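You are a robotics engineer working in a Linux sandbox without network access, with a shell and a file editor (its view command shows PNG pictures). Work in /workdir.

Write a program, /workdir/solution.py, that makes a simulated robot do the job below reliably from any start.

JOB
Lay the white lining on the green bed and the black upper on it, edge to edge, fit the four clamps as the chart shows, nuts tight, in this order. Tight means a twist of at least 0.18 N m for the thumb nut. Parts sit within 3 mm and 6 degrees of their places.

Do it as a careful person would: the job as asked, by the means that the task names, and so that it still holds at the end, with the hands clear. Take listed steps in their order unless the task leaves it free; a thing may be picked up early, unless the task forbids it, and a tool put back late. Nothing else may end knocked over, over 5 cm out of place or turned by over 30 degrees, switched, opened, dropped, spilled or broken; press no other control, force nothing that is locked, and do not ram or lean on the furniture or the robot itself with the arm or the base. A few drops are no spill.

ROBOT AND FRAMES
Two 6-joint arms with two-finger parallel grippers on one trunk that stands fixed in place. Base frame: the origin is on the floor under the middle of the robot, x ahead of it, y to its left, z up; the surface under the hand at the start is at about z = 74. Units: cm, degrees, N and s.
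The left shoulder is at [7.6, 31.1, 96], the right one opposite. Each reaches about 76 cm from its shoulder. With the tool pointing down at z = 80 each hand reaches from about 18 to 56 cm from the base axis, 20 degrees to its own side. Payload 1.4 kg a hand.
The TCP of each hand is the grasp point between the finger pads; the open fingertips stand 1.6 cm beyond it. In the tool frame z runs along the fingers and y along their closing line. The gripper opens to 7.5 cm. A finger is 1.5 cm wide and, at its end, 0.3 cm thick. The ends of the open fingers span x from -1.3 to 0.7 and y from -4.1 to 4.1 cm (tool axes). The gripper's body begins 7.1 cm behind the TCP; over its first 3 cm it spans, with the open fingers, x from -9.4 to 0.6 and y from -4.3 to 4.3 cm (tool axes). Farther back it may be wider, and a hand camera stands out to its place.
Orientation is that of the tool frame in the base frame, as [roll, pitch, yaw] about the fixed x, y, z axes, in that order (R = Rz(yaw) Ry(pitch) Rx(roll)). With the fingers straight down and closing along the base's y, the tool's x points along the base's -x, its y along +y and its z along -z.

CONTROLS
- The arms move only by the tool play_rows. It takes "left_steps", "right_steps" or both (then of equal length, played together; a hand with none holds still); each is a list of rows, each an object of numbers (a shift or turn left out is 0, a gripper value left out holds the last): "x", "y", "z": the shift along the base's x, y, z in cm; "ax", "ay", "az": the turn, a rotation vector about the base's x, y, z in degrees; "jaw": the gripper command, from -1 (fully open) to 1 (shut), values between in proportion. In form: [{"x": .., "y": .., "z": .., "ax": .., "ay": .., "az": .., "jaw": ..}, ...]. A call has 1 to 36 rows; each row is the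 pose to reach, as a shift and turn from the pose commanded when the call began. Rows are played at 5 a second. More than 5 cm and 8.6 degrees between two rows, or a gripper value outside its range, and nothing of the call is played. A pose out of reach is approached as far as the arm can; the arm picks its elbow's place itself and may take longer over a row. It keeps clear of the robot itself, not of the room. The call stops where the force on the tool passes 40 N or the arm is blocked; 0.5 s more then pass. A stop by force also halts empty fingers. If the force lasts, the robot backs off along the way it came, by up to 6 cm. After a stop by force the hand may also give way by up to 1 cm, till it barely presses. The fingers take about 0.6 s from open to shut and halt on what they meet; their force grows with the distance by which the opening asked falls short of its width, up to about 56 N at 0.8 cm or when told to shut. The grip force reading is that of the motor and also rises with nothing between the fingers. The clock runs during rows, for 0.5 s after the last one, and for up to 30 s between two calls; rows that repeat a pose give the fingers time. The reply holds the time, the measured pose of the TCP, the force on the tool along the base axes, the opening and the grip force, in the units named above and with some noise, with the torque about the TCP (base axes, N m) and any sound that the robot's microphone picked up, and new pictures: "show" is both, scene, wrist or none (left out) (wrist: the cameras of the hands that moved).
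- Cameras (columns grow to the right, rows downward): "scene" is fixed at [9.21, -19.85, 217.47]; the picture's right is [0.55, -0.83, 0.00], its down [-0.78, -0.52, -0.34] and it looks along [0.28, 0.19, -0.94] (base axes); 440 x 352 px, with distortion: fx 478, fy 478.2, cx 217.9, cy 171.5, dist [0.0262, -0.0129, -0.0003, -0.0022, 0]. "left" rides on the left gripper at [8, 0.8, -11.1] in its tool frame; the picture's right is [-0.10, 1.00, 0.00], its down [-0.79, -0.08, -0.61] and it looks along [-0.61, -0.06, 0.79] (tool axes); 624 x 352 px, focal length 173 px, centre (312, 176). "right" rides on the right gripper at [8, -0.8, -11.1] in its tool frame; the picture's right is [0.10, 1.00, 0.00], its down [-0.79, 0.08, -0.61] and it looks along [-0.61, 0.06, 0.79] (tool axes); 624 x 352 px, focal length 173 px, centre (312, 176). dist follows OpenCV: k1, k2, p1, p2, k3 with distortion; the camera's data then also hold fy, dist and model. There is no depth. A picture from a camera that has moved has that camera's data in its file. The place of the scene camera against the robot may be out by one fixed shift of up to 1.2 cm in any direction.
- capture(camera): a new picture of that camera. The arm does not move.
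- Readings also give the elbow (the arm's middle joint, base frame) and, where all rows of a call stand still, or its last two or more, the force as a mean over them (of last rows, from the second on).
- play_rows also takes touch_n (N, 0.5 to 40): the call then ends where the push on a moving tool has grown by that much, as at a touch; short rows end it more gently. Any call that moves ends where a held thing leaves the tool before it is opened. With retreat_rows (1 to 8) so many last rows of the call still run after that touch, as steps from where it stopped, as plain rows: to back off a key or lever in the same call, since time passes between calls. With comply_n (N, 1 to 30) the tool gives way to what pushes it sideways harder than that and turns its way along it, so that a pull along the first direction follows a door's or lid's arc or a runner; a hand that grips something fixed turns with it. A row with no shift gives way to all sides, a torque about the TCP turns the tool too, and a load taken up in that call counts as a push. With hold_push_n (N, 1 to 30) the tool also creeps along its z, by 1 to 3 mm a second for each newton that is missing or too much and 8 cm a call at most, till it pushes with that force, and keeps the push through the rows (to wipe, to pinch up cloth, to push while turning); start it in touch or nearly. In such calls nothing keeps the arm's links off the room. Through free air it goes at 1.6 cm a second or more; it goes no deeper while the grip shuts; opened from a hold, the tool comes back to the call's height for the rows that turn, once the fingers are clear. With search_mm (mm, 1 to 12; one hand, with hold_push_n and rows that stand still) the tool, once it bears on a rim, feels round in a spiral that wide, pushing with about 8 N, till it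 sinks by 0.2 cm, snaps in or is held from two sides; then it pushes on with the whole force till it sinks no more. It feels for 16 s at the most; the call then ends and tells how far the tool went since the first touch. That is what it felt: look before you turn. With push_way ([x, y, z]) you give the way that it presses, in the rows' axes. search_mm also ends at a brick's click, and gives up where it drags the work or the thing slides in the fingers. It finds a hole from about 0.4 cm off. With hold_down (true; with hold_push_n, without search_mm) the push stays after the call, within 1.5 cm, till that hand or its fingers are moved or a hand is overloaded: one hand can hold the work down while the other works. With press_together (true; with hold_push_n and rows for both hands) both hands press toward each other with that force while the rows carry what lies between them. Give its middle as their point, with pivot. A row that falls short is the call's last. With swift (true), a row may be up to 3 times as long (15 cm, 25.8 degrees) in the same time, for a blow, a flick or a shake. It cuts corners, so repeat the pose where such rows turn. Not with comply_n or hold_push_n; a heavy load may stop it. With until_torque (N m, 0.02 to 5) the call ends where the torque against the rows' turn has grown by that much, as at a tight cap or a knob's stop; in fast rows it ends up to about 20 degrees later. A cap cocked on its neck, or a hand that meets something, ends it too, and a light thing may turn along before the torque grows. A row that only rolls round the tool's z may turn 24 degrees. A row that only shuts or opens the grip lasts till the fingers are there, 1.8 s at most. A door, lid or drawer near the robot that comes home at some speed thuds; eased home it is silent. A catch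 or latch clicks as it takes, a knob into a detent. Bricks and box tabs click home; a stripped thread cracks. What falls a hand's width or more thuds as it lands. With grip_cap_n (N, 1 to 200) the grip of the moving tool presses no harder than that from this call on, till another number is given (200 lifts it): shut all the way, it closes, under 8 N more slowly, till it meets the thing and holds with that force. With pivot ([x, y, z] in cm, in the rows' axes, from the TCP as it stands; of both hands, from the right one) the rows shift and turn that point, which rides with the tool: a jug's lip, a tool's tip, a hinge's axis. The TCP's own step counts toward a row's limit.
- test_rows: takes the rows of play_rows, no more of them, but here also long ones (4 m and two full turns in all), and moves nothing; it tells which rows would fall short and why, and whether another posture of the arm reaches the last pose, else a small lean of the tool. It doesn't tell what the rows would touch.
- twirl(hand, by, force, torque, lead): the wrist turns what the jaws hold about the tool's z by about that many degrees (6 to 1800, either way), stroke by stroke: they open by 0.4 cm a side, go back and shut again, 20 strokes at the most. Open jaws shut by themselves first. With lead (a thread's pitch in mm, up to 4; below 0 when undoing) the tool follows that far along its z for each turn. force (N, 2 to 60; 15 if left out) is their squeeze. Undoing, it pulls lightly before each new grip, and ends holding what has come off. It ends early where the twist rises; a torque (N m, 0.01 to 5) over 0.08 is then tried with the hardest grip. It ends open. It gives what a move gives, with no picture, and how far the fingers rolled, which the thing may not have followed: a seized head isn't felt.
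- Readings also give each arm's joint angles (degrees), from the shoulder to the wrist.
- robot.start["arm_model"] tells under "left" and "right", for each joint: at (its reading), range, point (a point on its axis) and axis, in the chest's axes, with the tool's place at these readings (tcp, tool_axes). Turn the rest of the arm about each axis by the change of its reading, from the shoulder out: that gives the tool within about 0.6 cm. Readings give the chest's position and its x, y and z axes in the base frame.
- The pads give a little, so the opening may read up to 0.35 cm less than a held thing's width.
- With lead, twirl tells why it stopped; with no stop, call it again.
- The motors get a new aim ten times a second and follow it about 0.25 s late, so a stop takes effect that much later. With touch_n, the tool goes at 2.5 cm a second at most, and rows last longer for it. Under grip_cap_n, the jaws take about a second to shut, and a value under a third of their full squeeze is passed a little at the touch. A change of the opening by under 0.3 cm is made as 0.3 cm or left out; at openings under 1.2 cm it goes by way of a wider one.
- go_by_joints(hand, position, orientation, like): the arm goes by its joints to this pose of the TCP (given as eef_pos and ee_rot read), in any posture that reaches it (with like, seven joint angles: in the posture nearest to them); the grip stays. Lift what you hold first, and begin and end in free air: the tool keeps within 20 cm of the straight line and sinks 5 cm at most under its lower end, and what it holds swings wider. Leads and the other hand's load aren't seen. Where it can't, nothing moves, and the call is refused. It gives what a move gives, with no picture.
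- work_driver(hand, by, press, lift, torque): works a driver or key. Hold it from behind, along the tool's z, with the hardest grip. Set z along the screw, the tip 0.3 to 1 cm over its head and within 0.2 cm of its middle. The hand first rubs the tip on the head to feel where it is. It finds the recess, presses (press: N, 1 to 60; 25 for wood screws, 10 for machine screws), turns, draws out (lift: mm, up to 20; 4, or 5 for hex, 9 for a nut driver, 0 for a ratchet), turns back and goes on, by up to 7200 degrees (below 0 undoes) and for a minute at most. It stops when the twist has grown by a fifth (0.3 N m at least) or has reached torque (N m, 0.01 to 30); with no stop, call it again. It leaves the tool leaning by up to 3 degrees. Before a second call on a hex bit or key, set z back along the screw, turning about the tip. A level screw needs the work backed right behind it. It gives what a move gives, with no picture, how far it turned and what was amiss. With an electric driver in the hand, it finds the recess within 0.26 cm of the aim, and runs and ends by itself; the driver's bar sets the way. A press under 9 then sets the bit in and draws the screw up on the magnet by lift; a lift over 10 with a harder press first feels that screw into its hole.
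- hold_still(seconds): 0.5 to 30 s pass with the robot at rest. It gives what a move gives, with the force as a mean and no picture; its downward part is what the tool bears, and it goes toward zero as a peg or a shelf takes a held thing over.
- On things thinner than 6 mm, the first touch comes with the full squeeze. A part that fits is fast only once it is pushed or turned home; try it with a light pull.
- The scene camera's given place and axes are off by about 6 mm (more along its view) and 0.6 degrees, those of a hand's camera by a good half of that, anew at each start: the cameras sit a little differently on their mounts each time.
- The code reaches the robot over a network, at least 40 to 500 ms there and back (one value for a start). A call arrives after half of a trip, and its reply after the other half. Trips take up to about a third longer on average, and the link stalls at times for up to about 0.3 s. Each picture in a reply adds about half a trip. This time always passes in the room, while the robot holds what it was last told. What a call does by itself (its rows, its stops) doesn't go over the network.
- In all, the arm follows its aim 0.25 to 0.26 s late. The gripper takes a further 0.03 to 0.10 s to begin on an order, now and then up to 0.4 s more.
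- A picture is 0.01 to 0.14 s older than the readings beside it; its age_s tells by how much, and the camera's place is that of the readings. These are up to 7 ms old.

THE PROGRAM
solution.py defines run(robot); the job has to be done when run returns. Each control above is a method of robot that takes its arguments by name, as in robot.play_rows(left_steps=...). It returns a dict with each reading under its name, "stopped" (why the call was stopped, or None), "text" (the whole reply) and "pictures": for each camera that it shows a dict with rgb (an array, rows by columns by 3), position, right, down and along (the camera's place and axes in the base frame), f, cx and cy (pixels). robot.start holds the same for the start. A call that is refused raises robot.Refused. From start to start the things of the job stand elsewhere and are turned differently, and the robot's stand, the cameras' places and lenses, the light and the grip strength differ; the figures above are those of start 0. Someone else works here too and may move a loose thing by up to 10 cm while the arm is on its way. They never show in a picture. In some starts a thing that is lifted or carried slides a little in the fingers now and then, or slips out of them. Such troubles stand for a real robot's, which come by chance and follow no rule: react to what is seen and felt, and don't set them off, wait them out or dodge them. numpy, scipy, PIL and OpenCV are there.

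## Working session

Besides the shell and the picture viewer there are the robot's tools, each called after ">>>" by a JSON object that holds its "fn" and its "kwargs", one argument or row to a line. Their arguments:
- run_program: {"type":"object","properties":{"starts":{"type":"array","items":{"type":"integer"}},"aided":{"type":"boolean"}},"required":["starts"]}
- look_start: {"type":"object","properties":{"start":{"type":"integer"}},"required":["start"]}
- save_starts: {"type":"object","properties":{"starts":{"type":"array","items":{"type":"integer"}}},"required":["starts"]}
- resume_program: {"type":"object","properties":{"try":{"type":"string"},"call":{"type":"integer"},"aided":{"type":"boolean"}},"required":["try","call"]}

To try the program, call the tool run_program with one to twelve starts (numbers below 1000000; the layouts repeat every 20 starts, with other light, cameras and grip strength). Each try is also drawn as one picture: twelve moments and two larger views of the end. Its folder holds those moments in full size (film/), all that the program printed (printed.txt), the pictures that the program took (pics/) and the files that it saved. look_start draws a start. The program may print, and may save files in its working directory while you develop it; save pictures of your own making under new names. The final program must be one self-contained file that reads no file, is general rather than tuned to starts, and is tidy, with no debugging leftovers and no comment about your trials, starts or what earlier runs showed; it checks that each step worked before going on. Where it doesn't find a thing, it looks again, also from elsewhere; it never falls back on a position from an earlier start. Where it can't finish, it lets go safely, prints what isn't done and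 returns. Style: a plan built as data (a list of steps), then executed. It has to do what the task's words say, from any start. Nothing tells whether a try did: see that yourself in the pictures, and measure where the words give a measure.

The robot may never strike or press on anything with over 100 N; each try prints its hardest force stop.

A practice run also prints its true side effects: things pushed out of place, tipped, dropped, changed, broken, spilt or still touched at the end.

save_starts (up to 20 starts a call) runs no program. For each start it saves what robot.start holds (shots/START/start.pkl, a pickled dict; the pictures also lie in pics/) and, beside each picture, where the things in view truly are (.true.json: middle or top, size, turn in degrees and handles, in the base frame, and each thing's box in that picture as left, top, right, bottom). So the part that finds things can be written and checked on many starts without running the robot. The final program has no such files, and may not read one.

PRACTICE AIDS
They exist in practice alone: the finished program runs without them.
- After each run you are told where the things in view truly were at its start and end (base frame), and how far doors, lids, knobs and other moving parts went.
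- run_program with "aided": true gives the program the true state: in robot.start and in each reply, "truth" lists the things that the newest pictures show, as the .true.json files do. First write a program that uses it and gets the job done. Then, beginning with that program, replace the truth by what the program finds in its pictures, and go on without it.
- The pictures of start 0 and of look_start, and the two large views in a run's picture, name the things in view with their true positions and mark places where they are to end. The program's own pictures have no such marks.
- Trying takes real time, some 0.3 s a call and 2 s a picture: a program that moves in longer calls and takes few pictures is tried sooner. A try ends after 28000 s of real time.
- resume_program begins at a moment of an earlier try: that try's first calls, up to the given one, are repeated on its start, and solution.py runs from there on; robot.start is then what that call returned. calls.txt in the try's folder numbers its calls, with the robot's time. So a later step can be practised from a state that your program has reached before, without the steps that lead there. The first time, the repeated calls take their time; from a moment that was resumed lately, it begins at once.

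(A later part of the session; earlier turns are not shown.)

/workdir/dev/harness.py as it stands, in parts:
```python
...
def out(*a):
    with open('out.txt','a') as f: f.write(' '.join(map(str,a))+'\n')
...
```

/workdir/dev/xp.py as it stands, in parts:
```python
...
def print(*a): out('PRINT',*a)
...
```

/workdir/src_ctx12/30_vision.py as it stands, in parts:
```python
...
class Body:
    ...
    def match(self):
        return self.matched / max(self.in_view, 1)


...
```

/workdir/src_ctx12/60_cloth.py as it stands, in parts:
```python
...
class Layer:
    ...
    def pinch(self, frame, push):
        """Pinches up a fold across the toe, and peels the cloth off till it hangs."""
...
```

```bash
cd /workdir && cat src/75_fitter.py src/90_plan.py
```

```text
# ---------------------------------------------------------------- fitting a clamp or a nut

MOVES, SEARCHES, OFFERS, TAPS, STROKES = 24, 6, 6, 8, 45
FULL_GRIP = 200
RUNNING_GAP, FREE_GAP = NUT.width - 0.55, NUT.width + 1.5
TIGHT = 0.18


def likeliest_spot(misses, reach):
    """Where best to aim beside a stud as it is seen, given the spots that were not in its reach."""
    spots = np.moveaxis(np.mgrid[-0.8:0.81:0.04, -0.8:0.81:0.04], 0, -1)
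    chance = (1 + (spots ** 2).sum(-1) / 0.3 ** 2) ** -3
    for miss in misses:
        chance *= 1 - 0.75 * np.exp(-(np.linalg.norm(spots - miss, axis=-1) / reach) ** 4)
    return spots.reshape(-1, 2)[ndimage.gaussian_filter(chance, 3).argmax()]


class Fitter:
    """Takes a clamp or a nut off the table and fits it on one stud."""

    kind = None

    def __init__(self, bench, index):
        self.bench, self.rig, self.index = bench, bench.rig, index
        self.planners = [Planner(bench, kind, index) for kind in [self.kind] + self.kind.fallen]
        self.planner = self.arm = self.grasp = self.held = None
        self.misses = {arm: [] for arm in bench.arms}
        self.drifts = []

    @property
    def holds(self):
        return abs(self.arm.gap - self.grasp.width) < 0.45

    @property
    def frame(self):
        """The frame of the held part, at its foot."""
        return self.arm.tool @ self.held

    @property
    def height(self):
        return self.frame[2, 3]

    def recognise(self, view, known):
        """The known part with what the view adds to it; None if it is gone or lies another way."""
        self.bench.notice(view)
        return next((part for part in self.bench.loose
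                     if part.kind is known.kind and part.is_at(known.position, 2.5)), None)

    def find_again(self, move):
        """Goes over the part and looks. Its frame for the grasp, or None if it isn't as planned."""
        arm, part, frame = self.arm, move.part, move.frame
        for height in (HOVER,) if part.sure else (10, HOVER):
            tool = frame @ self.grasp.before
            back = arm.outward(tool[:3, 3]) * (HOVER - height) / 2
            self.bench.travel(arm, arm.eased(shifted(tool, height * UP + back)),
                              gap=self.grasp.gap, show="wrist")
            view = self.bench.look(arm)
            part = self.recognise(view, part)
            if part is None or not part.sure and height == HOVER:
                self.bench.forget(frame[:3, 3])
                return None
            seen = fit_part(view, part.kind, part.frame, flat_spread(1, 0.2), (6, 4, 3, 2))
            step = difference(seen.frame, frame) * [1, 1, 1, 0, 0, not part.kind.round]
            frame = nudged(frame, step)
            if (abs(step[5]) > 25 * DEG or seen.match < 0.5 and height == HOVER
                    or not self.planner.allows(arm, self.grasp, frame, part)):
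                return None
        self.bench.loose.remove(part)
        return arm.tool @ inverse(view.tool) @ frame

    def see_held(self, view):
        """The held part's pose in the tool frame as the view shows it; None if it is askew."""
        world, view.camera = view.camera, self.grasp.tool @ view.mount
        frame = self.fit_held(view) if self.holds else None
        view.camera = world
        return None if frame is None else inverse(self.grasp.tool) @ frame

    def take(self, move):
        """Picks the part up, fingertips on the floor, so that its height in the hand is known."""
        self.arm, self.grasp = arm, grasp = move.arm, move.grasp
        frame = self.find_again(move)
        if frame is None:
            return False
        tool = frame @ grasp.before
        self.rig.go(arm, shifted(tool, HOVER * UP), shifted(tool, 2.1 * UP), stride=1.5)
        self.rig.trim(arm, shifted(tool, 2.1 * UP), within=0.15, tries=2)
        self.rig.press(arm, tool, 1.5, stride=0.9)
        self.rig.stay(arm, hold=1, gap=0, grip_cap_n=FULL_GRIP,
                      show="wrist" if move.rest is None else "none")
        if not self.holds:
            self.let_go(grasp.gap)
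            self.look_round()
            return False
        self.held = self.see_held(self.rig.view(arm)) if move.rest is None else None
        self.bench.held[arm] = move.part.kind, inverse(grasp.tool)
        self.rig.go(arm, shifted(tool, HOVER * UP), stride=1.5)
        return True

    def let_go(self, gap):
        self.bench.held.pop(self.arm, None)
        self.rig.relax(self.arm, gap=gap)
        tool = self.arm.tool
        self.rig.go(self.arm, shifted(tool, 2 * UP), self.arm.eased(shifted(tool, HOVER * UP)),
                    stride=1.2, show="wrist")

    def look_round(self):
        self.bench.notice(self.bench.look(self.arm))

    def set_down(self, rest):
        tool, kind = rest @ self.grasp.tool, self.bench.held[self.arm][0]
        self.bench.travel(self.arm, shifted(tool, HOVER * UP))
        if self.holds:
            self.rig.press(self.arm, tool, 1.0, stride=0.9)
            self.let_go(self.grasp.gap)
            self.bench.loose.append(Part(kind.tipped, rest, match=0) if self.grasp.tips
                                    else Part(kind, rest))
            self.look_round()

    def rake(self, part):
        """Draws a part that no grasp reaches nearer, with the fingertips. Tells if it tried."""
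        self.arm = arm = min(self.bench.arms, key=lambda arm: arm.radius(part.position))
        raking = self.planner.raking(arm, part)
        if raking is None:
            return False
        lookout = shifted(raking[0], 7 * UP - 4 * arm.outward(part.position))
        self.bench.travel(arm, arm.eased(lookout), gap=0, show="wrist")
        view = self.bench.look(arm)
        seen = self.recognise(view, part)
        if seen is None or not seen.sure:
            self.bench.forget(part.position)
            return True
        raking = self.planner.raking(arm, seen, raking[2:])
        if raking is not None:
            first, last = (arm.tool @ inverse(view.tool) @ tool for tool in raking[:2])
            self.rig.go(arm, shifted(first, HOVER * UP), shifted(first, 2 * UP), stride=1.5)
            self.rig.press(arm, first, 2.5)
            stroke = difference(last, first)[:3]
            self.rig.play({arm: between(arm.aim, shifted(arm.aim, stroke), 0.7)})
            self.rig.relax(arm)
            self.rig.go(arm, shifted(arm.tool, 2 * UP + 0.7 * unit(-stroke)),
                        shifted(arm.tool, 7 * UP), stride=2, show="wrist")
            self.bench.loose.remove(seen)
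            self.look_round()
        return True

    def offer(self, yaw):
        """Holds the part just over its stud. Gives its frame on the stud; None if it has slid."""
        arm = self.arm
        top = flat_pose([*self.bench.seat(self.index, 0)[:2, 3], yaw], STUD_TOP_Z)
        tool = shifted(top, 0.6 * UP) @ inverse(self.held)
        if np.linalg.norm(difference(tool, arm.tool)[:2]) > 2:
            self.bench.travel(arm, shifted(tool, 1.4 * UP))
        else:
            self.rig.go(arm, shifted(arm.tool, (STUD_TOP_Z + 2 - self.height) * UP),
                        shifted(tool, 1.4 * UP), stride=1.2)
        self.rig.go(arm, tool, stride=0.5, hold=2, show="wrist")
        view = self.rig.view(arm)
        held = self.see_held(view)
        if held is None or np.linalg.norm(difference(held, self.held)[:3]) > 0.2:
            return None
        view.hide(apply(held, self.kind.corners), view.mount)
        self.bench.look(arm, view)
        return arm.tool @ inverse(view.tool) @ top

    def tap(self, top, spot):
        """Sets the part down at this spot beside the stud's top as seen; gives where it landed."""
        aim = spot - np.sum(self.drifts, 0) / (len(self.drifts) + 1)
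        self.rig.tap(self.arm, shifted(top, [*aim, 0]), self.held)
        landed = difference(self.frame, top)[:2]
        self.drifts.append(landed - aim)
        return landed

    def lower(self, z, force):
        """Lowers the part straight down to this height, and tells whether it got there."""
        self.rig.press(self.arm, shifted(self.arm.tool, (z - self.height) * UP), force, 0.4)
        return self.height < z + 0.3

    def twist(self, axis, angle, stride=7 * DEG, **options):
        """Turns the held part about the upright through this point, aiming for its height."""
        yaws = place_of(self.frame)[2] + np.linspace(0, angle, 2 + int(abs(angle) / stride))[1:]
        tools = [flat_pose([*axis[:2], yaw], axis[2]) @ inverse(self.held) for yaw in yaws]
        return self.rig.go(self.arm, *tools, pressing=True, **options)

    def carry_out(self, move):
        """Makes one move; tells whether the part is on its stud after it."""
        self.drifts = []
        taken = self.take(move)
        if taken and self.held is not None and self.mount():
            return True
        if not taken or move.rest is None:
            self.planner.note_failure(move)
        if taken and self.holds:
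            self.set_down(self.planner.best_rest(self.arm, self.grasp)
                          if move.rest is None else move.rest)
        return False

    def recover(self, trouble):
        """Gets the hand free after a move that it couldn't finish."""
        print("Trying another way, as %s." % trouble)
        if self.arm in self.bench.held and self.holds:
            self.set_down(self.planner.best_rest(self.arm, self.grasp))

    def next_move(self):
        """A move of an upright part, or else of a fallen one; None if there is neither."""
        for self.planner in self.planners:
            move = self.planner.best_move()
            if move is not None:
                return move

    def search(self, attempt):
        self.bench.may_have_fallen.add(self.kind)
        self.bench.search(attempt)

    def bring(self):
        """Makes moves till a part is on the stud."""
        searches = 0
        for _ in range(MOVES):
            move = self.next_move()
            try:
                if move is not None and self.carry_out(move):
                    return
                parts = [part for part in self.bench.loose if part.kind.upright is self.kind]
                if move is None and not any(self.rake(part) for part in parts):
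                    if searches == SEARCHES:
                        break
                    self.search(searches)
                    searches += 1
            except Trouble as trouble:
                if move is not None:
                    self.planner.note_failure(move)
                self.recover(trouble)
            if self.bench.held.pop(self.arm, None):
                print("A %s has slipped out of the fingers." % self.kind.name)
                self.search(1)
        raise Trouble("no %s can be brought onto this stud" % self.kind.name)

    def run(self):
        self.bring()
        self.finish()
        self.bench.fitted.append((self.kind, self.index))


class ClampFitter(Fitter):
    """Sets a clamp over its stud and its pin, down onto the plate."""

    kind = CLAMP

    def fit_held(self, view):
        spread = np.array([0.7, 0.1, 0.01, 0, 0, 2 * DEG])
        part = max((fit_part(view, CLAMP, pose([x, 0, 0]), spread, (6, 4, 3, 2, 2))
                    for x in (0, -0.5, 0.5)), key=lambda part: part.match)
        return part.frame if part.match > 0.55 else None

    def find_stud(self, top):
        """Taps round the stud's top till the clamp sinks over it."""
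        for _ in range(TAPS):
            landed = self.tap(top, likeliest_spot(self.misses[self.arm], 0.15))
            if self.height < top[2, 3] - 0.15:
                if self.lower(top[2, 3] - 0.75, 1.5):
                    return True
                top = shifted(top, (self.height - top[2, 3]) * UP)
            self.misses[self.arm].append(landed)
        return False

    def find_pin(self, top):
        """Lowers the clamp on its stud, turning it to and fro if it comes down on the pin."""
        axis = self.frame[:3, 3]
        for angle in np.array([0, 2, -2, 4, -4, 7, -7]) * DEG:
            if angle:
                self.twist([*axis[:2], self.height - 0.3], angle - difference(self.frame, top)[5])
            if np.hypot(*difference(self.frame, top)[:2]) > 0.8:
                return False
            if self.lower(PLATE_Z, 3):
                return True
        return False

    def mount(self):
        for _ in range(OFFERS):
            top = self.offer(place_of(self.bench.seat(self.index, 0))[2])
            if top is None:
                return False
            if self.find_stud(top) and self.find_pin(top):
                return True
            self.rig.relax(self.arm)
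        return False

    def finish(self):
        self.let_go(CLAMP.width + 1.5)


class NutFitter(Fitter):
    """Starts a nut on its stud, runs it down stroke by stroke, and tightens it."""

    kind = NUT
    first = last = axis = None

    def fit_held(self, view):
        """Finds the nut's far rim; the jaws centre it sideways."""
        shifts, rim = np.outer(np.arange(-1, 1.01, 0.02), [1, 0, 0]), circle(1, 72)[np.r_[-8:9]]
        inner, outer = (view.sample(view.channels["brass"], view.project(
            shifts[:, None] + at_height(radius * rim, 1.34))[0]) for radius in (1.08, 1.32))
        contrast = (inner - outer).mean(1)
        return pose(shifts[contrast.argmax()]) if contrast.max() > 3 else None

    def mount(self):
        """Turns the nut onto the thread, till a light pull doesn't lift it.

        One that won't take after a fall is held to be upside down.
        """
        self.first, self.last, _ = self.planner.stroke(self.arm, self.grasp.tool)
        for _ in range(OFFERS):
            top = self.offer(self.first)
            if top is None:
                return False
            spot = likeliest_spot(self.misses[self.arm], 0.25)
            for attempt in range(TAPS):
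                landed = self.tap(top, spot)
                if np.linalg.norm(landed - spot) < 0.12 + 0.015 * attempt:
                    break
            self.axis = top[:3, 3] + [*landed, 0]
            self.twist(self.axis - 0.7 * UP, max(self.last - self.first, -110 * DEG))
            before = self.height
            self.rig.go(self.arm, shifted(self.arm.tool, 1.1 * UP), stride=0.5, pressing=True,
                        hold=2)
            if self.holds and self.height < before + 0.5:
                return True
            self.misses[self.arm].append(landed)
        if NUT in self.bench.may_have_fallen:
            self.bench.held[self.arm] = NUT_UPSIDE_DOWN, self.held
            self.misses[self.arm] = []
        return False

    def swing(self, yaw, gap, **options):
        """Sets the fingers to this gap, and swings the hand round the stud to this yaw."""
        arm, middle = self.arm, (self.first + self.last) / 2
        now = middle + wrapped(place_of(self.frame)[2] - middle)
        yaws = np.linspace(now, yaw, 2 + int(abs(yaw - now) / (20 * DEG)))[1:]
        tools = [flat_pose([*self.axis[:2], part], self.axis[2]) @ inverse(self.held)
                 for part in yaws]
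        aims, runs = self.rig.route(arm, tools, 3.5, swift=True)
        arrived = self.rig.play({arm: [arm.aim] + aims}, gap=gap, swift=True, **options)
        if arrived and gap > NUT.width:
            arm.infer_aim(runs)
        return arrived

    def tighten(self):
        """Turns the nut on in small steps with the full grip; tells whether it got tight."""
        self.swing(min(self.first, (self.first + self.last) / 2 + 50 * DEG), FREE_GAP)
        self.rig.stay(self.arm, hold=1, gap=0)
        firm = 0
        for _ in range(int(min(self.first - self.last, 110 * DEG) / (7 * DEG))):
            self.twist(self.axis, -6 * DEG, hold=2)
            firm += self.arm.moment[2] > 1.8 * TIGHT
            if self.arm.moment[2] > 2.7 * TIGHT or firm == 5:
                return True
        return False

    def finish(self):
        self.rig.relax(self.arm)
        for _ in range(STROKES):
            self.swing(self.first, FREE_GAP)
            ran = self.swing(self.last, RUNNING_GAP, until_torque=0.2)
            if not ran or self.arm.moment[2] > 1.5 * TIGHT:
                self.rig.relax(self.arm)
                if self.tighten():
                    self.let_go(FREE_GAP)
                    return
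        self.let_go(FREE_GAP)
        raise Trouble("a nut doesn't get tight")


# ---------------------------------------------------------------- the plan

SEAT_NAMES = ("toe left", "toe right", "heel left", "heel right")
SEAT_ORDER = (2, 3, 0, 1)


def lay(bench, cloth):
    Layer(bench, cloth).run()


def fit_on_stud(bench, fitter, index):
    fitter(bench, index).run()


PLAN = [
    ("find the pallet", Bench.find_pallet),
    ("find the chart", Bench.find_chart),
    *(("calibrate the %s arm" % side, Bench.calibrate, side) for side in SIDES),
    *(("lay the %s" % cloth.name, lay, cloth) for cloth in (LINING, UPPER)),
    ("find the clamps and nuts", Bench.search, 0),
    *(("fit the %s %s" % (SEAT_NAMES[index], fitter.kind.name), fit_on_stud, fitter, index)
      for fitter in (ClampFitter, NutFitter) for index in SEAT_ORDER),
    ("take the hands clear", Bench.stand_clear),
]


def run(robot):
    bench = Bench(Rig(robot))
    for number, (name, action, *arguments) in enumerate(PLAN):
        try:
            action(bench, *arguments)
        except (Trouble, robot.Refused) as trouble:
            print("Giving up, as %s." % trouble)
            print("Not done: %s." % "; ".join(step[0] for step in PLAN[number:]))
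            bench.stand_clear()
            return
        print("Done: %s." % name)
```

```bash
cd /workdir && cat src/70_parts.py; grep -n "Cloth\|LINING\|UPPER" src/10_geometry.py src/30_vision.py src/32_parts.py; sed -n '/^Cloth\|^class Cloth/,/^UPPER/p' src/*.py | head -60
```

```text
# ---------------------------------------------------------------- ways to move a clamp or a nut

HOVER = 3.5
TURNS = np.array([flat_pose([0, 0, yaw], 0) for yaw in np.arange(0, 360, 15) * DEG])
# Where a part may be set down to be taken anew, in the pallet's frame.
REST_PLACES = [(x, side * y) for side in (1, -1)
               for x, y in ((-3.3, 12.2), (-6, 21.5), (5, 22), (-3, 29), (6, 31))]
SHORTEST_STROKE, LONGEST_STROKE = 60 * DEG, 210 * DEG
RELAY_COST = 8.0
RAKED_RADIUS = 51.0
PITCHES = (-20, -10, 0, 8, 15, 22, 30, 37, 44)


class Grasp:
    """The tool's pose in a part's frame, with the fingertips on the floor beside the part.

    With a skew, the hand comes in turned by that much and the part swings round as it shuts.
    With a tip, it sets the part down pitched by that much more, so that it topples over.
    Only an exact grasp is good for setting the part on its stud.
    """

    def __init__(self, width, yaw, pitch, x=0.0, skew=0, tip=0, exact=False):
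        def on_floor(turned, pitched):
            tool = tool_pose([x, 0, 0], turned * DEG, pitched * DEG) @ pose([0, 0, -0.85])
            return shifted(tool, -UP * (apply(tool, FINGER)[:, 2].min() + 0.07))

        self.before, self.tool = on_floor(yaw + skew, pitch), on_floor(yaw, pitch + tip)
        self.width, self.tips, self.exact = width, tip != 0, exact
        self.gap = min(width + 2.3 + abs(skew) / 15, FULL_GAP)
        self.cost = (pitch / 28) ** 2 + (skew / 25) ** 2 + 2 * (width > 5)


def grasps_for(kind):
    """Grasps across a part and along it; the latter roll a fallen part toward upright."""
    if kind is NUT:
        return [Grasp(NUT.width, 0, pitch, exact=0 <= pitch <= 15) for pitch in PITCHES]
    body, middle = (-0.8, -0.1) if kind.upright is CLAMP else (0, 0)
    grasps = [Grasp(kind.width, yaw, pitch, body, skew,
                    exact=kind is CLAMP and pitch <= 30 and not skew)
              for yaw in (0, 180) for pitch in PITCHES for skew in (0, -15, 15, -30, 30)
              if pitch >= 30 or not skew]
    grasps += [Grasp(kind.length, yaw, pitch, middle)
               for yaw in (-90, 90) for pitch in PITCHES if pitch < 30]
    tip = np.arctan2(kind.width, kind.height) / DEG + 14
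    return grasps + [Grasp(kind.length, yaw, pitch, middle, tip=way * tip)
                     for yaw in (-90, 90) for pitch in PITCHES for way in (-1, 1)
                     if -32 < pitch + way * tip < 49 and way * yaw * kind.roll < 0]


class Move:
    """A part, the arm and the grasp to take it with, and where it rests if not on its stud."""

    def __init__(self, cost, arm, part, frame, grasp, rest):
        self.cost, self.arm, self.part, self.frame = cost, arm, part, frame
        self.grasp, self.rest = grasp, rest


class Planner:
    """Weighs the ways to bring a part to a stud: at once, or set down and taken anew."""

    def __init__(self, bench, kind, index):
        self.bench, self.kind, self.index, self.grasps = bench, kind, index, grasps_for(kind)
        self.hands = np.array([hand_points(grasp.gap) for grasp in self.grasps])
        self.failures = {arm: np.zeros(len(self.grasps)) for arm in bench.arms}

    def note_failure(self, move):
        self.failures[move.arm][self.grasps.index(move.grasp)] += 1

    def costs(self, arm, frames, taking, part=None):
        """What each grasp costs on a part in each of the frames, to take it or to set it down."""
        tools = frames[:, None] @ [grasp.before if taking else grasp.tool for grasp in self.grasps]
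        costs = np.maximum(arm.strain(tools), arm.strain(pose(HOVER * UP) @ tools))
        rows, columns = np.nonzero(np.isfinite(costs))
        room = self.bench.clearance(tools[rows, columns], self.hands[columns], part,
                                    frames[rows, 2, 3])
        costs[rows, columns] += np.where(room > 0.5, 2 * np.maximum(1.5 - room, 0), np.inf)
        return costs + taking * (self.failures[arm] ** 2 + [grasp.cost for grasp in self.grasps])

    def allows(self, arm, grasp, frame, part):
        return np.isfinite(self.costs(arm, frame[None], True, part)[0, self.grasps.index(grasp)])

    def stroke(self, arm, tool):
        """The nut's yaws between which the arm can turn it, greater first, and the strain of it."""
        seat = self.bench.seat(self.index, STUD_TOP_Z)
        yaws = arm.bearing(seat[:3, 3]) + np.arange(110, -111, -5) * DEG
        tools = np.array([flat_pose([*seat[:2, 3], yaw], seat[2, 3]) for yaw in yaws]) @ tool
        strain = arm.strain(tools)
        good = (strain < 0.9) & arm.reaches(pose(2 * UP) @ tools) & arm.reaches(pose(-UP) @ tools)
        labels = ndimage.label(good)[0]
        run = good & (labels == np.bincount(labels, good).argmax())
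        if run.sum() * 5 * DEG <= SHORTEST_STROKE:
            return 0, -SHORTEST_STROKE, np.inf
        return yaws[run][0], max(yaws[run][-1], yaws[run][0] - LONGEST_STROKE), strain[run].mean()

    def seat_costs(self, arm):
        """What it costs with each grasp to set the part on its stud."""
        if self.kind is NUT:
            first, last, strain = np.array([self.stroke(arm, grasp.tool)
                                            for grasp in self.grasps]).T
            costs = 12 * (LONGEST_STROKE / (first - last) - 1 + strain)
        else:
            costs = 3 * self.costs(arm, self.bench.seat(self.index, PLATE_Z)[None], False)[0]
        return costs + [grasp.cost if grasp.exact else np.inf for grasp in self.grasps]

    def rests(self):
        """The frames in which a part can rest, and for each arm what each grasp costs there.

        That includes the cost of taking it on from there, by a second rest if need be. For a
        fallen part the way ends where it is tipped over.
        """
        places = apply(self.bench.pallet, at_height(REST_PLACES, 0))
        frames = np.array([pose([*place[:2], self.bench.floor(place)]) @ TURNS for place in places])
        frames = frames.reshape(-1, 4, 4)
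        room = self.bench.clearance(frames, self.kind.corners, None, frames[:, 2, 3])
        crowding = np.where(room > 0.7, np.maximum(2 - room, 0), np.inf)[:, None]
        arms = self.bench.arms
        taking = {arm: self.costs(arm, frames, True) for arm in arms}
        setting = {arm: self.costs(arm, frames, False) + crowding for arm in arms}
        ahead = seat = {arm: self.seat_costs(arm) for arm in arms}
        for _ in range(2):
            onward = np.min([(taking[arm] + ahead[arm]).min(1) for arm in arms], 0)
            if self.kind.round:
                onward = onward.reshape(len(places), -1).min(1).repeat(len(TURNS))
            onward = np.where([grasp.tips for grasp in self.grasps], 0, onward[:, None])
            costs = {arm: RELAY_COST + setting[arm] + onward for arm in arms}
            ahead = {arm: np.minimum(seat[arm], costs[arm].min(0)) for arm in arms}
        return frames, costs

    def best_move(self):
        """The cheapest next move of any known part; None if there is none."""
        parts = [part for part in self.bench.loose if part.kind is self.kind]
        if not parts:
            return None
        rests, rest_costs = self.rests()
        moves = []
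        for arm in self.bench.arms:
            ahead = np.vstack([self.seat_costs(arm), rest_costs[arm]])
            for part in parts:
                frames = part.frame @ (TURNS if self.kind.round else TURNS[:1])
                costs = self.costs(arm, frames, True, part) + ahead.min(0)
                turned, grasp = np.unravel_index(costs.argmin(), costs.shape)
                rest = ahead[:, grasp].argmin()
                far = np.linalg.norm((part.position - self.bench.pallet[:3, 3])[:2]) / 30
                moves.append(Move(costs.min() + far + 2 * (not part.sure), arm, part,
                                  frames[turned], self.grasps[grasp],
                                  rests[rest - 1] if rest else None))
        return min((move for move in moves if np.isfinite(move.cost)),
                   key=lambda move: move.cost, default=None)

    def raking(self, arm, part, rolls=np.arange(-105, 106, 15) * DEG):
        """The tool with its shut fingertips behind the part, or else on it, to draw it nearer.

        Also gives where it ends, and its roll; gives None if that can't be done.
        """
        middle = apply(part.frame, [-0.5 * (part.kind.upright is CLAMP), 0, 0.9])
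        outward, hand = arm.outward(middle), hand_points(0)
        along, across = np.abs(outward @ part.frame[:3, :2])
        edge = 0.5 / max(along / part.kind.length, across / part.kind.width)
        stroke = np.clip(arm.radius(middle) - RAKED_RADIUS, 5, 12) * outward
        choices = np.array([(roll, lean) for roll in rolls for lean in np.arange(0, 59, 2) * DEG])
        for beyond in (edge + 1, edge + 0.3, 0.4):
            tools = np.array([arm.leaned(tool_pose(middle + beyond * outward,
                                                   arm.bearing(middle) + roll), lean)
                              for roll, lean in choices]) @ inverse(FINGERTIPS)
            ways = [pose(shift) @ tools
                    for shift in (0.4 * outward, HOVER * UP, -stroke / 2, -stroke)]
            room = np.min([arm.reaches(way, 0) * self.bench.clearance(
                way, hand[hand[:, 2] < -1.5], part) for way in ways], 0)
            if room.max() > 1:
                best = np.where(room > 1, np.minimum(room, 2) - 3 * choices[:, 1], -9).argmax()
                return tools[best], shifted(tools[best], -stroke), choices[best, 0]

    def best_rest(self, arm, grasp):
        rests, costs = self.rests()
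        costs = costs[arm][:, self.grasps.index(grasp)]
        if not np.isfinite(costs.min()):
            raise Trouble("there is no room to set the %s down" % self.kind.name)
        return rests[costs.argmin()]
src/10_geometry.py:206:class Cloth(typing.NamedTuple):
src/10_geometry.py:221:LINING = Cloth("lining", 0.2, "warm", "pale", pushes=(6, 5, 7), skew=6 * DEG,
src/10_geometry.py:224:UPPER = Cloth("upper", 0.3, "dark", "black", pushes=(9, 11, 10), skew=0,
class Cloth(typing.NamedTuple):
    """A layer of the shoe, and how it is handled by a hand whose camera looks along +y."""
    name: str
    thickness: float
    on_table: str  # the colour channel that shows it there
    on_bed: str
    pushes: tuple  # N, tried in turn to pinch it up
    skew: float  # how far the closing fingers turn it
    allowed_twist: float  # hanging more askew than this, it wouldn't come down flat
    allowed_miss: float  # the lining can be slid into place later, the upper only with it
    release: tuple  # x from the fold and height at which the fingers let go
    spring: tuple  # x, y and yaw by which it then moves
    strokes: tuple  # for each stroke that smooths it: x, the fingers' gap and their spread


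LINING = Cloth("lining", 0.2, "warm", "pale", pushes=(6, 5, 7), skew=6 * DEG,
               allowed_twist=10 * DEG, allowed_miss=0.6, release=(2.4, 6.3), spring=(0, 0, 0),
               strokes=((-4.5, 6.2, 1.3), (-6.5, 6.5, 1.0), (-8.3, 5.5, 1.0)))
UPPER = Cloth("upper", 0.3, "dark", "black", pushes=(9, 11, 10), skew=0,
```

```bash
cd /workdir && cat dev/ck.sh; echo ----; cat dev/xc.py; echo ----; cat dev/xk.py; ls runs | sed 's/_start.*//' | sort | uniq -c | tail -30; sed -n 221,230p src/10_geometry.py
```

```text
#!/bin/bash
for d in /workdir/runs/$1*; do echo "== ${d##*/}"; grep "^K \|PRINT\|Trouble\|Error" $d/out.txt | sed 's/^K //' | tr '\n' ' ' | sed 's/\\n/\n/g; s/\b0\././g; s/-\.0\b/0/g; s/\([[ ,]\)\.0\b/\10/g; s/  */ /g'; echo; done
----
def rel(frame,goal):
    if frame is None: return 'NONE'
    e=place_of(inverse(goal)@frame);return '(%.2f %.2f %.1f)'%(e[0],e[1],e[2]/DEG)
def peek(b,a,tag):
    b.rig.stay(a,show='wrist');say(a,tag);cloth_truth()
def spread(b,a,shift,g0,g1,n,**o):
    aims=[shifted(a.aim,np.array(shift)*(k+1)/n) for k in range(n)]
    rows=[row_to(x,a.aim,g0+(g1-g0)*(k+1)/n) for k,x in enumerate(aims)]
    a.aim=aims[-1];b.rig.read(b.rig.robot.play_rows(**{a.side+'_steps':rows+rows[-1:]},**o))
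import os
def variant(first):
    return max(int(d[:3]) for d in os.listdir('/workdir/runs') if d[:3].isdigit() and os.path.exists('/workdir/runs/'+d+'/film.png'))+1-first
_fc=fit_cloth
def fit_cloth(view,cloth,frame,on_bed,*a,**kw):
    f=_fc(view,cloth,frame,on_bed,*a,**kw)
    if on_bed: out('      seen',cloth.name,rel(f[0],G['bench'].pallet),'' if f[1] is None else 's%.1f'%(f[1]/DEG));cloth_truth()
    return f
_stay=Rig.stay
def stay(self,arm,**o):
    r=_stay(self,arm,**o)
    if 'hold_push_n' in o: say(arm,'push',o,'aim below %.2f'%(arm.read_pose[2,3]-arm.aim[2,3]))
    return r
Rig.stay=stay
----
def cstate(name):
    ts=truths(name)
    if not ts: return 'unseen'
    t=ts[0];c=np.array(t['own_corners']);d=c[:,:2]-G['P'][:2]-OWN
    if abs(t['centre'][1]-G['P'][1])>15: return 'off'
    return 'c%.1f,%.1f %s top%.1f'%(*(np.array(t['centre'][:2])-G['P'][:2]-[1,0]),' '.join('%.1f,%.1f'%tuple(v) for v in d),t['top_z']-75.3)
def K(*a): out('K',*a)
wrap(Layer,'pinch',lambda s,r,f,p:K('%s-pinch%s x%.1f p%d g%.2f %s'%(s.cloth.name[0],s.arm.side[0],s.pinch_x,p,s.arm.gap,'' if r else 'FAIL')))
_fc2=fit_cloth
def fit_cloth(view,cloth,guesses,on_bed,from_x=-6):
    r=_fc2(view,cloth,guesses,on_bed,from_x);G['fit']=r;return r
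_dd=Layer.draw_down
def dd(s,goal):
    G['aim']=_dd(s,goal);G['fit']=(None,None);return G['aim']
Layer.draw_down=dd
def _to(s,r,goal,*a):
    f,sp=G['fit'];tag='B' if goal[2,3]>PLATE_Z else 'T'
    K(tag+('none' if f is None else '%s t%.0f s%.1f%s'%(rel(f,goal),place_of(inverse(G['aim'])@f)[2]/DEG,sp/DEG,'' if r is not None else '!')))
wrap(Layer,'try_out',_to)
wrap(Layer,'put_down',lambda s,r,*a,**k:K('LAID' if r else 'OFFBED'))
wrap(Layer,'put_back',lambda s,r,*a,**k:K('BACK'))
wrap(Layer,'smooth',lambda s,r,*a,**k:K('SMOOTH'))
wrap(Layer,'slide',lambda s,r,*a,**k:K('SLIDE'))
wrap(Layer,'inspect',lambda s,r,*a,**k:K('I%s b%.2f [%s]'%(rel(r[0],s.goal),r[1],cstate(s.cloth.name))))
wrap(Layer,'run',lambda s,r,*a,**k:K('@%s L[%s] U[%s]\nK \\n'%(stamp(),cstate('lining'),cstate('upper'))))
      1 045
      4 046
      1 047
      1 048
      1 049
      1 050
      1 051
      1 052
      1 053
      1 054
      1 055
      1 056
      6 057
      6 058
     12 059
      6 060
      5 061
      6 062
      6 063
      4 064
      6 065
      5 066
      5 067
      7 068
      1 069
      1 070
      4 071
      1 072
      1 073
     10 074
LINING = Cloth("lining", 0.2, "warm", "pale", pushes=(6, 5, 7), skew=6 * DEG,
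               allowed_twist=10 * DEG, allowed_miss=0.6, release=(2.4, 6.3), spring=(0, 0, 0),
               strokes=((-4.5, 6.2, 1.3), (-6.5, 6.5, 1.0), (-8.3, 5.5, 1.0)))
UPPER = Cloth("upper", 0.3, "dark", "black", pushes=(9, 11, 10), skew=0,
              allowed_twist=7 * DEG, allowed_miss=0.1, release=(0.7, 3.5),
              spring=(0.11, -0.16, 0.6 * DEG), strokes=((-7.5, 6.5, 1.0),))
CLAMP = Kind("clamp", [prism(mirrored([(-3.2, 1.1), (1.2, 1.1)]), 0, 1.6),
                       prism(mirrored([(-3.2, 1.1), (1.2, 1.1), (3.0, 0.68)]), 0.83, 1.6)],
             (0, -PIN_BEHIND_STUD), "red", rolls=(90, -90, 180))
NUT = Kind("nut", [np.vstack([prism(circle(1.26), 0.12, 1.28), prism(circle(1.14), 0, 1.4)])],
```

```bash
cd /workdir && cat src/40_motion.py
```

```text
# ---------------------------------------------------------------- motion

MOST_ROWS = 36
WRIST, LEVEL_WRIST = [3, 4, 5], [0, 3, 5]


class Trouble(Exception):
    """A step can't be carried out."""


def jaw_for(gap):
    return float(np.clip(1 - 2 * gap / FULL_GAP, -1, 1))


def row_to(aim, start, gap):
    step = difference(aim, start) / np.r_[1, 1, 1, DEG, DEG, DEG]
    row = dict(zip(("x", "y", "z", "ax", "ay", "az"), map(float, step)))
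    return row if gap is None else dict(row, jaw=jaw_for(gap))


def between(first, last, stride, swing=7 * DEG):
    """Poses on the straight way from first (left out) to last."""
    step = difference(last, first)
    count = int(np.ceil(max(np.linalg.norm(step[:3]) / stride,
                            np.linalg.norm(step[3:]) / swing, 1)))
    return [nudged(first, step * (k + 1) / count) for k in range(count)]


class Rig:
    """Both arms, moved in true poses."""

    def __init__(self, robot):
        self.robot = robot
        self.arms = {side: Arm(robot.start, side) for side in SIDES}
        self.reply = robot.start

    def read(self, reply):
        self.reply = reply
        for arm in self.arms.values():
            arm.read(reply)

    def play(self, tracks, gap=None, hold=0, show="none", **options):
        """Plays for each arm a list of aims, as its motors read them. True if all were reached."""
        length = max(len(aims) for aims in tracks.values()) + hold
        tracks = {arm: aims + aims[-1:] * (length - len(aims)) for arm, aims in tracks.items()}
        for first in range(0, length, MOST_ROWS):
            for arm, aims in tracks.items():
                options[arm.side + "_steps"] = [
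                    row_to(aim, arm.aim, gap) for aim in aims[first:first + MOST_ROWS]]
                arm.aim = aims[:first + MOST_ROWS][-1]
            last = first + MOST_ROWS >= length
            reply = self.robot.play_rows(show=show if last else "none", **options)
            self.read(reply)
            short = re.search(r"out of reach.*?row (\d+)", reply["text"])
            if short or reply["stopped"]:
                for arm, aims in tracks.items():
                    arm.lose_aim(reply, None if reply["stopped"]
                                 else aims[first + int(short[1]) - 1])
                return False
            if "hold_push_n" in options:
                for arm in tracks:
                    arm.follow_push(options["hold_push_n"])
        return True

    def route(self, arm, goals, stride, swift=False):
        """Aims that lead through the goals on straight lines, each ahead by its joints' lag.

        Also gives how far each joint runs after its last reversal.
        """
        joints, lag, last = arm.joints, arm.lag, arm.tool
        aims, runs = [arm.aim], np.zeros(6)
        for goal in goals:
            for tool in between(last, goal, stride, (22 if swift else 7) * DEG):
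                ahead, reached = arm.solve(tool, joints)
                if not reached or arm.margin(ahead) < DEG:
                    raise Trouble("the %s arm can't reach %s" % (arm.side, tool[:3, 3].round()))
                step = ahead - joints
                runs = np.where(runs * step > 0, runs + step, step)
                wanted = np.sign(step) * arm.friction(ahead)
                stuck = (np.abs(runs) < 0.6 * DEG) & (lag * wanted > wanted ** 2)
                share = np.clip(np.abs(runs) / (0.12 * DEG), 0, 1) * ~stuck
                lag = lag + share * (wanted - lag)
                joints = ahead
                aim = arm.chain(joints + lag)[0]
                aims += between(aims[-1], aim, 4.9, (25 if swift else 8.4) * DEG)
            last = goal
        return aims[1:], runs

    def go_both(self, goals, stride=3.5, pressing=False, hold=1, **options):
        routes = {arm: self.route(arm, poses, stride, options.get("swift", False))
                  for arm, poses in goals.items()}
        arrived = self.play({arm: aims for arm, (aims, _) in routes.items()}, hold=hold, **options)
        if arrived and not pressing:
            for arm, (_, runs) in routes.items():
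                arm.infer_aim(runs)
        return arrived

    def go(self, arm, *goals, **options):
        return self.go_both({arm: goals}, **options)

    def trim(self, arm, goal, held=np.eye(4), joints=WRIST, within=0.07, tries=5, **options):
        """Sets a frame on the hand over its goal with three light joints; the rest stay stuck."""
        for attempt in range(tries + 1):
            tool, points, axes = arm.true_chain(arm.joints, arm.play)
            frame = tool @ held
            miss = difference(goal, frame)[[0, 1, 5]]
            if np.hypot(*miss[:2]) < within and abs(miss[2]) < within / 9:
                return True
            if attempt == tries:
                return False
            slopes = np.hstack([cross(axes, frame[:3, 3] - points), axes])[:, [0, 1, 5]]
            step = np.zeros(6)
            step[joints] = np.linalg.solve(slopes[joints].T, miss)
            step *= np.linalg.norm(slopes * [1, 1, 9], axis=1) * np.abs(step) > 0.6 * within
            way = np.sign(step)
            slack = np.maximum(arm.friction(arm.joints) - way * arm.lag, 0)
            aim = arm.chain(arm.joints + arm.lag + step + way * slack)[0]
            self.play({arm: between(arm.aim, aim, 0.6)}, **options)

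    def tap(self, arm, goal, held):
        """Lifts a frame on the hand a little and sets it down on its goal, as finely as can be.

        The shoulder alone lifts and lowers it, so its way is known. Meanwhile the wrist's joints
        run up to their angles, always from the same side, so their friction is always the same.
        """
        tool, points, axes = arm.true_chain(arm.joints, arm.play)
        frame = tool @ held
        slopes = np.hstack([cross(axes, frame[:3, 3] - points), axes])[:, [0, 1, 2, 5]]
        joints, friction = arm.joints.copy(), arm.friction(arm.joints)
        joints[[1] + WRIST] += np.linalg.solve(slopes[[1] + WRIST].T,
                                               difference(goal, frame)[[0, 1, 2, 5]])
        lever = -slopes[1, 2]
        up = -friction[1] - 0.4 * DEG - 0.4 / lever
        down = friction[1] + max(0.5 / lever, 0.75 * DEG)
        joints[WRIST] += friction[WRIST]
        aims = [np.r_[arm.joints[0], joints[1] + up, arm.joints[2:]]]
        for shoulder, wrist in ((up, -2.4), (up, -2.4), (up, -1.2), (up, 0), (0, 0),
                                (down / 2, 0), (down, 0)):
            aims.append(joints + np.r_[0, shoulder, 0, [wrist * DEG] * 3])
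        self.play({arm: [arm.chain(aim)[0] for aim in aims]}, swift=True)

    def press(self, arm, goal, force, stride=0.6, **options):
        """Lowers the hand onto something at the goal, and makes its joints push straight down."""
        aims = self.route(arm, [shifted(goal, -0.25 * UP)], stride)[0]
        joints = arm.solve(aims[-1], arm.joints, arm.chain)[0]
        tool, points, axes = arm.chain(joints)
        levers = cross(axes, (tool @ FINGERTIPS)[:3, 3] - points) @ UP
        aims += between(tool, arm.chain(joints - force * levers / JOINT_STIFFNESS)[0], stride)
        return self.play({arm: aims}, hold=1, **options)

    def stay(self, arm, **options):
        return self.play({arm: [arm.aim]}, **options)

    def relax(self, arm, gap=None):
        """Takes back the push of a hand that leans on something; then its fingers may open."""
        self.play({arm: between(arm.aim, arm.read_pose, 0.7)})
        if gap is not None:
            self.stay(arm, hold=1, gap=gap)

    def open_slowly(self, arm, gap, rows):
        steps = [{"jaw": jaw_for(part)} for part in np.linspace(arm.gap, gap, rows + 1)[1:]]
        self.read(self.robot.play_rows(**{arm.side + "_steps": steps}))

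    def view(self, arm):
        picture = self.reply["pictures"].get(arm.side)
        if picture is None:
            picture = self.robot.capture(camera=arm.side)["pictures"][arm.side]
        return View(picture, *arm.expected_camera(), arm.true_mount, arm.gap)

    def see_fingers(self, arm, view):
        """Learns from the fingers in this view where the camera sits on the hand."""
        world = view.camera, view.covariance
        view.camera, view.covariance = arm.true_mount, arm.covariance[MOUNT, MOUNT]
        fingers = Body(np.eye(4), finger_outline(arm.gap), "dark", masked=False)
        reaches = (3, 2.5) if arm.finger_sightings else (12, 8, 4, 2.5)
        mount, information = fit(view, [fingers], reaches)
        view.camera, view.covariance = world
        if fingers.match > 0.7:
            floor = np.diag([0.04 ** 2] * 3 + [(0.3 * DEG) ** 2] * 3)
            weight = information @ np.linalg.inv(np.eye(6) + floor @ information)
            arm.finger_sightings.append((mount, weight))
            arm.calibrate()
```

```bash
cd /workdir && cat > dev/pstat.py <<'E'
import glob,re,collections,sys
rows=[]
for d in sorted(glob.glob('/workdir/runs/0[5-9]*')):
    try: L=[l[2:].strip() for l in open(d+'/out.txt') if l.startswith('K ')]
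    except: continue
    n=collections.Counter()
    for i,l in enumerate(L):
        m=re.match(r'([lu])-pinch(.) x(\S+) p(\d+) g(\S+) ?(FAIL)?',l)
        if m:
            n[m[1]]+=1
            nx=L[i+1] if i+1<len(L) else ''
            if m[6]: res='FAIL';t=s=None
            elif nx.startswith('Tnone'): res='none';t=s=None
            else:
                k=re.match(r'T\((\S+) (\S+) (\S+)\) t(\S+) s([-\d.]+)(!?)',nx)
                if not k: continue
                t,s=float(k[4]),float(k[5]);res='bad' if k[6] else 'ok'
            rows.append((d[-12:],m[1],n[m[1]],float(m[3]),int(m[4]),float(m[5]),res,t,s))
for c in 'lu':
    print('==',c)
    for first in (True,False):
      for p in sorted({r[4] for r in rows if r[1]==c}):
        rr=[r for r in rows if r[1]==c and r[4]==p and (r[2]==1)==first]
        if rr: print('first' if first else 'later',p,dict(collections.Counter(r[6] for r in rr)))
    by=collections.defaultdict(list)
    for r in rows:
        if r[1]==c: by[round(r[5]*50)/50].append(r[6])
    for g in sorted(by): print('  g',g,dict(collections.Counter(by[g])))
E
python3 dev/pstat.py; dev/ck.sh 074_start137 | cut -c1-2500;  dev/ck.sh 074_start125 | cut -c1-800
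```

```text
== l
first 6 {'FAIL': 6, 'bad': 8, 'ok': 7, 'none': 2}
later 5 {'ok': 12, 'bad': 2, 'FAIL': 1}
later 6 {'ok': 2}
later 7 {'ok': 6}
  g 0.18 {'none': 1}
  g 0.2 {'bad': 1}
  g 0.22 {'bad': 1}
  g 0.24 {'bad': 2, 'ok': 5, 'none': 1}
  g 0.26 {'bad': 3, 'ok': 7}
  g 0.28 {'ok': 15, 'bad': 3}
  g 4.0 {'FAIL': 3}
  g 4.02 {'FAIL': 1}
  g 5.0 {'FAIL': 3}
== u
first 9 {'ok': 8, 'bad': 10, 'FAIL': 2, 'none': 1}
first 10 {'FAIL': 1}
later 9 {'ok': 2, 'none': 1}
later 10 {'ok': 2, 'bad': 3}
later 11 {'ok': 9, 'bad': 3, 'FAIL': 1, 'none': 1}
  g 0.32 {'none': 1}
  g 0.34 {'bad': 4}
  g 0.36 {'ok': 12, 'bad': 9}
  g 0.38 {'bad': 3, 'ok': 5}
  g 0.4 {'ok': 4, 'none': 2}
  g 4.0 {'FAIL': 2}
  g 4.96 {'FAIL': 1}
  g 5.04 {'FAIL': 1}
== 074_start137
l-pinchl x-6.0 p6 g0.26 T(.47 -.61 -6.4) t-6 s2.0 B(.45 -.08 1.1) t-5 s1.6 LAID I(.39 .25 -1.4) b0.15 [c0.4,.2 0,-.2 .3,.4 .6,-.3 .5,.6 top0.9] SMOOTH I(.31 -.62 -.5) b0.00 [c0.3,-.5 .1,-.5 .5,-.7 .5,-.6 .3,-.3 top0.3] SLIDE I(-.10 -.05 -.7) b0.00 [c-.1,0 -.3,0 .2,-.3 .1,0 -.1,.3 top0.3] @76 t153 w283 L[c-.1,0 -.3,0 .2,-.3 .1,0 -.1,.3 top0.3] U[off] 
 u-pinchr x-6.0 p9 g5.04 FAIL u-pinchr x-6.0 p11 g4.97 FAIL u-pinchr x-6.0 p10 g0.36 T(.21 -1.04 -12.0) t-12 s-2.8! BACK u-pinchr x-6.0 p9 g0.39 Tnone BACK u-pinchr x-6.0 p11 g0.36 T(1.77 1.23 -18.2) t-18 s0! BACK u-pinchr x-6.0 p10 g0.38 T(.60 -.56 -13.9) t-14 s-2.4! BACK u-pinchr x-6.0 p9 g0.36 T(1.14 .19 -12.0) t-12 s-1.2 B(-.34 -.73 3.5) t-7 s-2.8 B(-.15 -.35 2.2) t-6 s-3.2 B(-.00 .15 -.1) t-6 s-3.2 B(.07 .10 .3) t-6 s-3.2 LAID I(.29 -.12 .6) b0.13 [c0.4,-.1 .6,.8 .5,-.8 .6,-.5 .6,.4 top1.3] SMOOTH I(.39 -.09 .4) b0.00 [c0.4,-.1 .7,.9 .6,-.8 .6,-.3 .6,.1 top1.1] SLIDE I(.28 -.07 .5) b0.00 [c0.3,-.1 .6,.9 .4,-.8 .4,-.3 .5,.2 top1.1] @223 t510 w1156 L[c-.2,0 -.4,0 0,-.2 0,0 -.3,.3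 top0.2] U[c0.3,-.1 .6,.9 .4,-.8 .4,-.3 .5,.2 top1.1] 
 
== 074_start125
l-pinchl x-5.8 p6 g0.18 Tnone BACK raise Trouble("the %s doesn't keep its place" % self.cloth.name) <run_path>.Trouble: the lining doesn't keep its place 
```

```bash
cd /workdir && cat >> dev/pstat.py <<'E'
if len(sys.argv)>1:
    last=None
    for r in rows:
        if r[1]==sys.argv[1]:
            if r[0]!=last: print('\n'+r[0],end=' ');last=r[0]
            print('| x%.1f p%d g%.2f %s %s %s'%r[3:],end=' ')
E
python3 dev/pstat.py u | sed -n '/start/p' | sed 's/None None//g; s/x-6.0 //g'; python3 dev/pstat.py l | sed -n '/start/p' | sed 's/None None//g; s/x-6.0 //g'; grep -h "l-pinch\|u-pinch" runs/074*/out.txt | cut -c3-10 | sort | uniq -c
```

```text
s/066_start2 | p10 g4.00 FAIL  
067_start100 | p9 g0.35 ok 1.0 0.8 
067_start102 | p9 g0.35 ok 6.0 -0.0 
067_start103 | p9 g0.38 bad 8.0 0.8 | p11 g0.38 ok 4.0 1.2 
067_start113 | p9 g0.34 bad 18.0 3.6 | p11 g0.37 ok 3.0 0.4 
067_start119 | p9 g0.38 ok 3.0 0.8 
068_start101 | p9 g4.00 FAIL  | x-5.8 p11 g0.36 bad -17.0 -1.6 | p10 g0.40 ok -1.0 0.8 
068_start105 | p9 g0.36 ok 4.0 0.4 
068_start106 | p9 g0.34 bad 16.0 3.6 | p11 g0.38 ok 6.0 1.2 
068_start107 | p9 g0.36 bad 16.0 3.6 | p11 g0.36 bad 7.0 -0.0 | p10 g0.38 bad 9.0 -0.4 | p9 g0.36 ok 1.0 0.8 
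068_start108 | x-5.5 p9 g0.36 bad -13.0 -2.0 | p11 g0.40 ok 0.0 1.2 
068_start110 | p9 g0.37 bad 9.0 0.8 | p11 g0.37 ok 3.0 0.8 
068_start111 | p9 g0.34 bad 15.0 2.4 | x-5.0 p11 g0.41 ok -1.0 0.8 
074_start120 | p9 g0.38 ok 5.0 0.4 
074_start122 | p9 g0.36 bad 5.0 3.2 | p11 g0.41 ok 2.0 1.2 
074_start123 | p9 g0.34 bad 18.0 3.6 | p11 g0.38 ok 6.0 -0.0 
074_start129 | p9 g0.36 ok 1.0 0.4 
074_start132 | p9 g0.36 ok 2.0 0.4 
074_start133 | p9 g0.36 ok 3.0 0.4 
074_start134 | p9 g0.35 bad 17.0 3.6 | p11 g0.37 ok 0.0 0.4 
074_start137 | p9 g5.04 FAIL  | p11 g4.97 FAIL  | p10 g0.36 bad -12.0 -2.8 | p9 g0.39 none  | p11 g0.36 bad -18.0 -0.0 | p10 g0.38 bad -14.0 -2.4 | p9 g0.36 ok -12.0 -1.2 
074_start139 | p9 g0.31 none  | x-5.8 p11 g0.41 none  | p10 g0.37 ok 6.0 2.0 s/065_start2 | p6 g4.00 FAIL  
067_start100 | p6 g4.02 FAIL  | p5 g0.27 ok -8.0 1.6 
067_start102 | p6 g0.26 bad -13.0 1.6 | p5 g0.26 ok -7.0 1.6 | p7 g0.26 ok -6.0 1.2 
067_start103 | p6 g0.19 bad -47.0 2.4 | p5 g0.27 ok -8.0 1.2 
067_start113 | p6 g0.25 bad -25.0 2.4 | p5 g0.25 ok -8.0 1.2 
067_start119 | p6 g0.28 ok -6.0 1.6 
068_start101 | p6 g0.22 bad 5.0 -3.2 | p5 g0.29 ok -9.0 -0.4 
068_start105 | p6 g0.26 ok -8.0 1.6 
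068_start106 | p6 g0.26 bad -15.0 -0.0 | p5 g0.26 bad -12.0 -0.0 | p7 g0.26 ok -5.0 1.6 
068_start107 | p6 g0.26 ok -8.0 1.2 
068_start108 | p6 g0.24 ok -8.0 1.2 
068_start110 | p6 g0.28 bad -12.0 -0.4 | p5 g0.25 bad -12.0 -0.0 | p7 g0.25 ok -4.0 1.2 
068_start111 | x-5.8 p6 g4.01 FAIL  | x-5.2 p5 g4.01 FAIL  | p7 g0.27 ok -1.0 1.6 | x-5.8 p6 g0.27 ok -6.0 2.4 
074_start120 | p6 g5.00 FAIL  | p5 g0.24 ok -7.0 1.6 
074_start122 | p6 g0.26 ok -6.0 2.0 | p5 g0.24 ok -3.0 1.6 
074_start123 | p6 g0.27 bad -15.0 1.2 | p5 g0.27 ok -9.0 1.6 
074_start125 | x-5.8 p6 g0.18 none  
074_start129 | p6 g0.27 ok -7.0 1.6 
074_start132 | x-5.5 p6 g5.00 FAIL  | x-5.2 p5 g0.27 ok -2.0 2.4 | p7 g0.27 ok 2.0 2.0 | x-5.8 p6 g0.27 ok -6.0 1.6 
074_start133 | p6 g5.01 FAIL  | p5 g0.28 ok -6.0 1.6 
074_start134 | p6 g0.27 bad 2.0 -2.0 | p5 g0.27 ok -4.0 2.0 | p7 g0.27 ok -4.0 2.4 
074_start137 | p6 g0.26 ok -6.0 2.0 
074_start139 | p6 g0.24 none  | p5 g0.27 ok -5.0 1.6      20 l-pinchl
     20 u-pinchr
```

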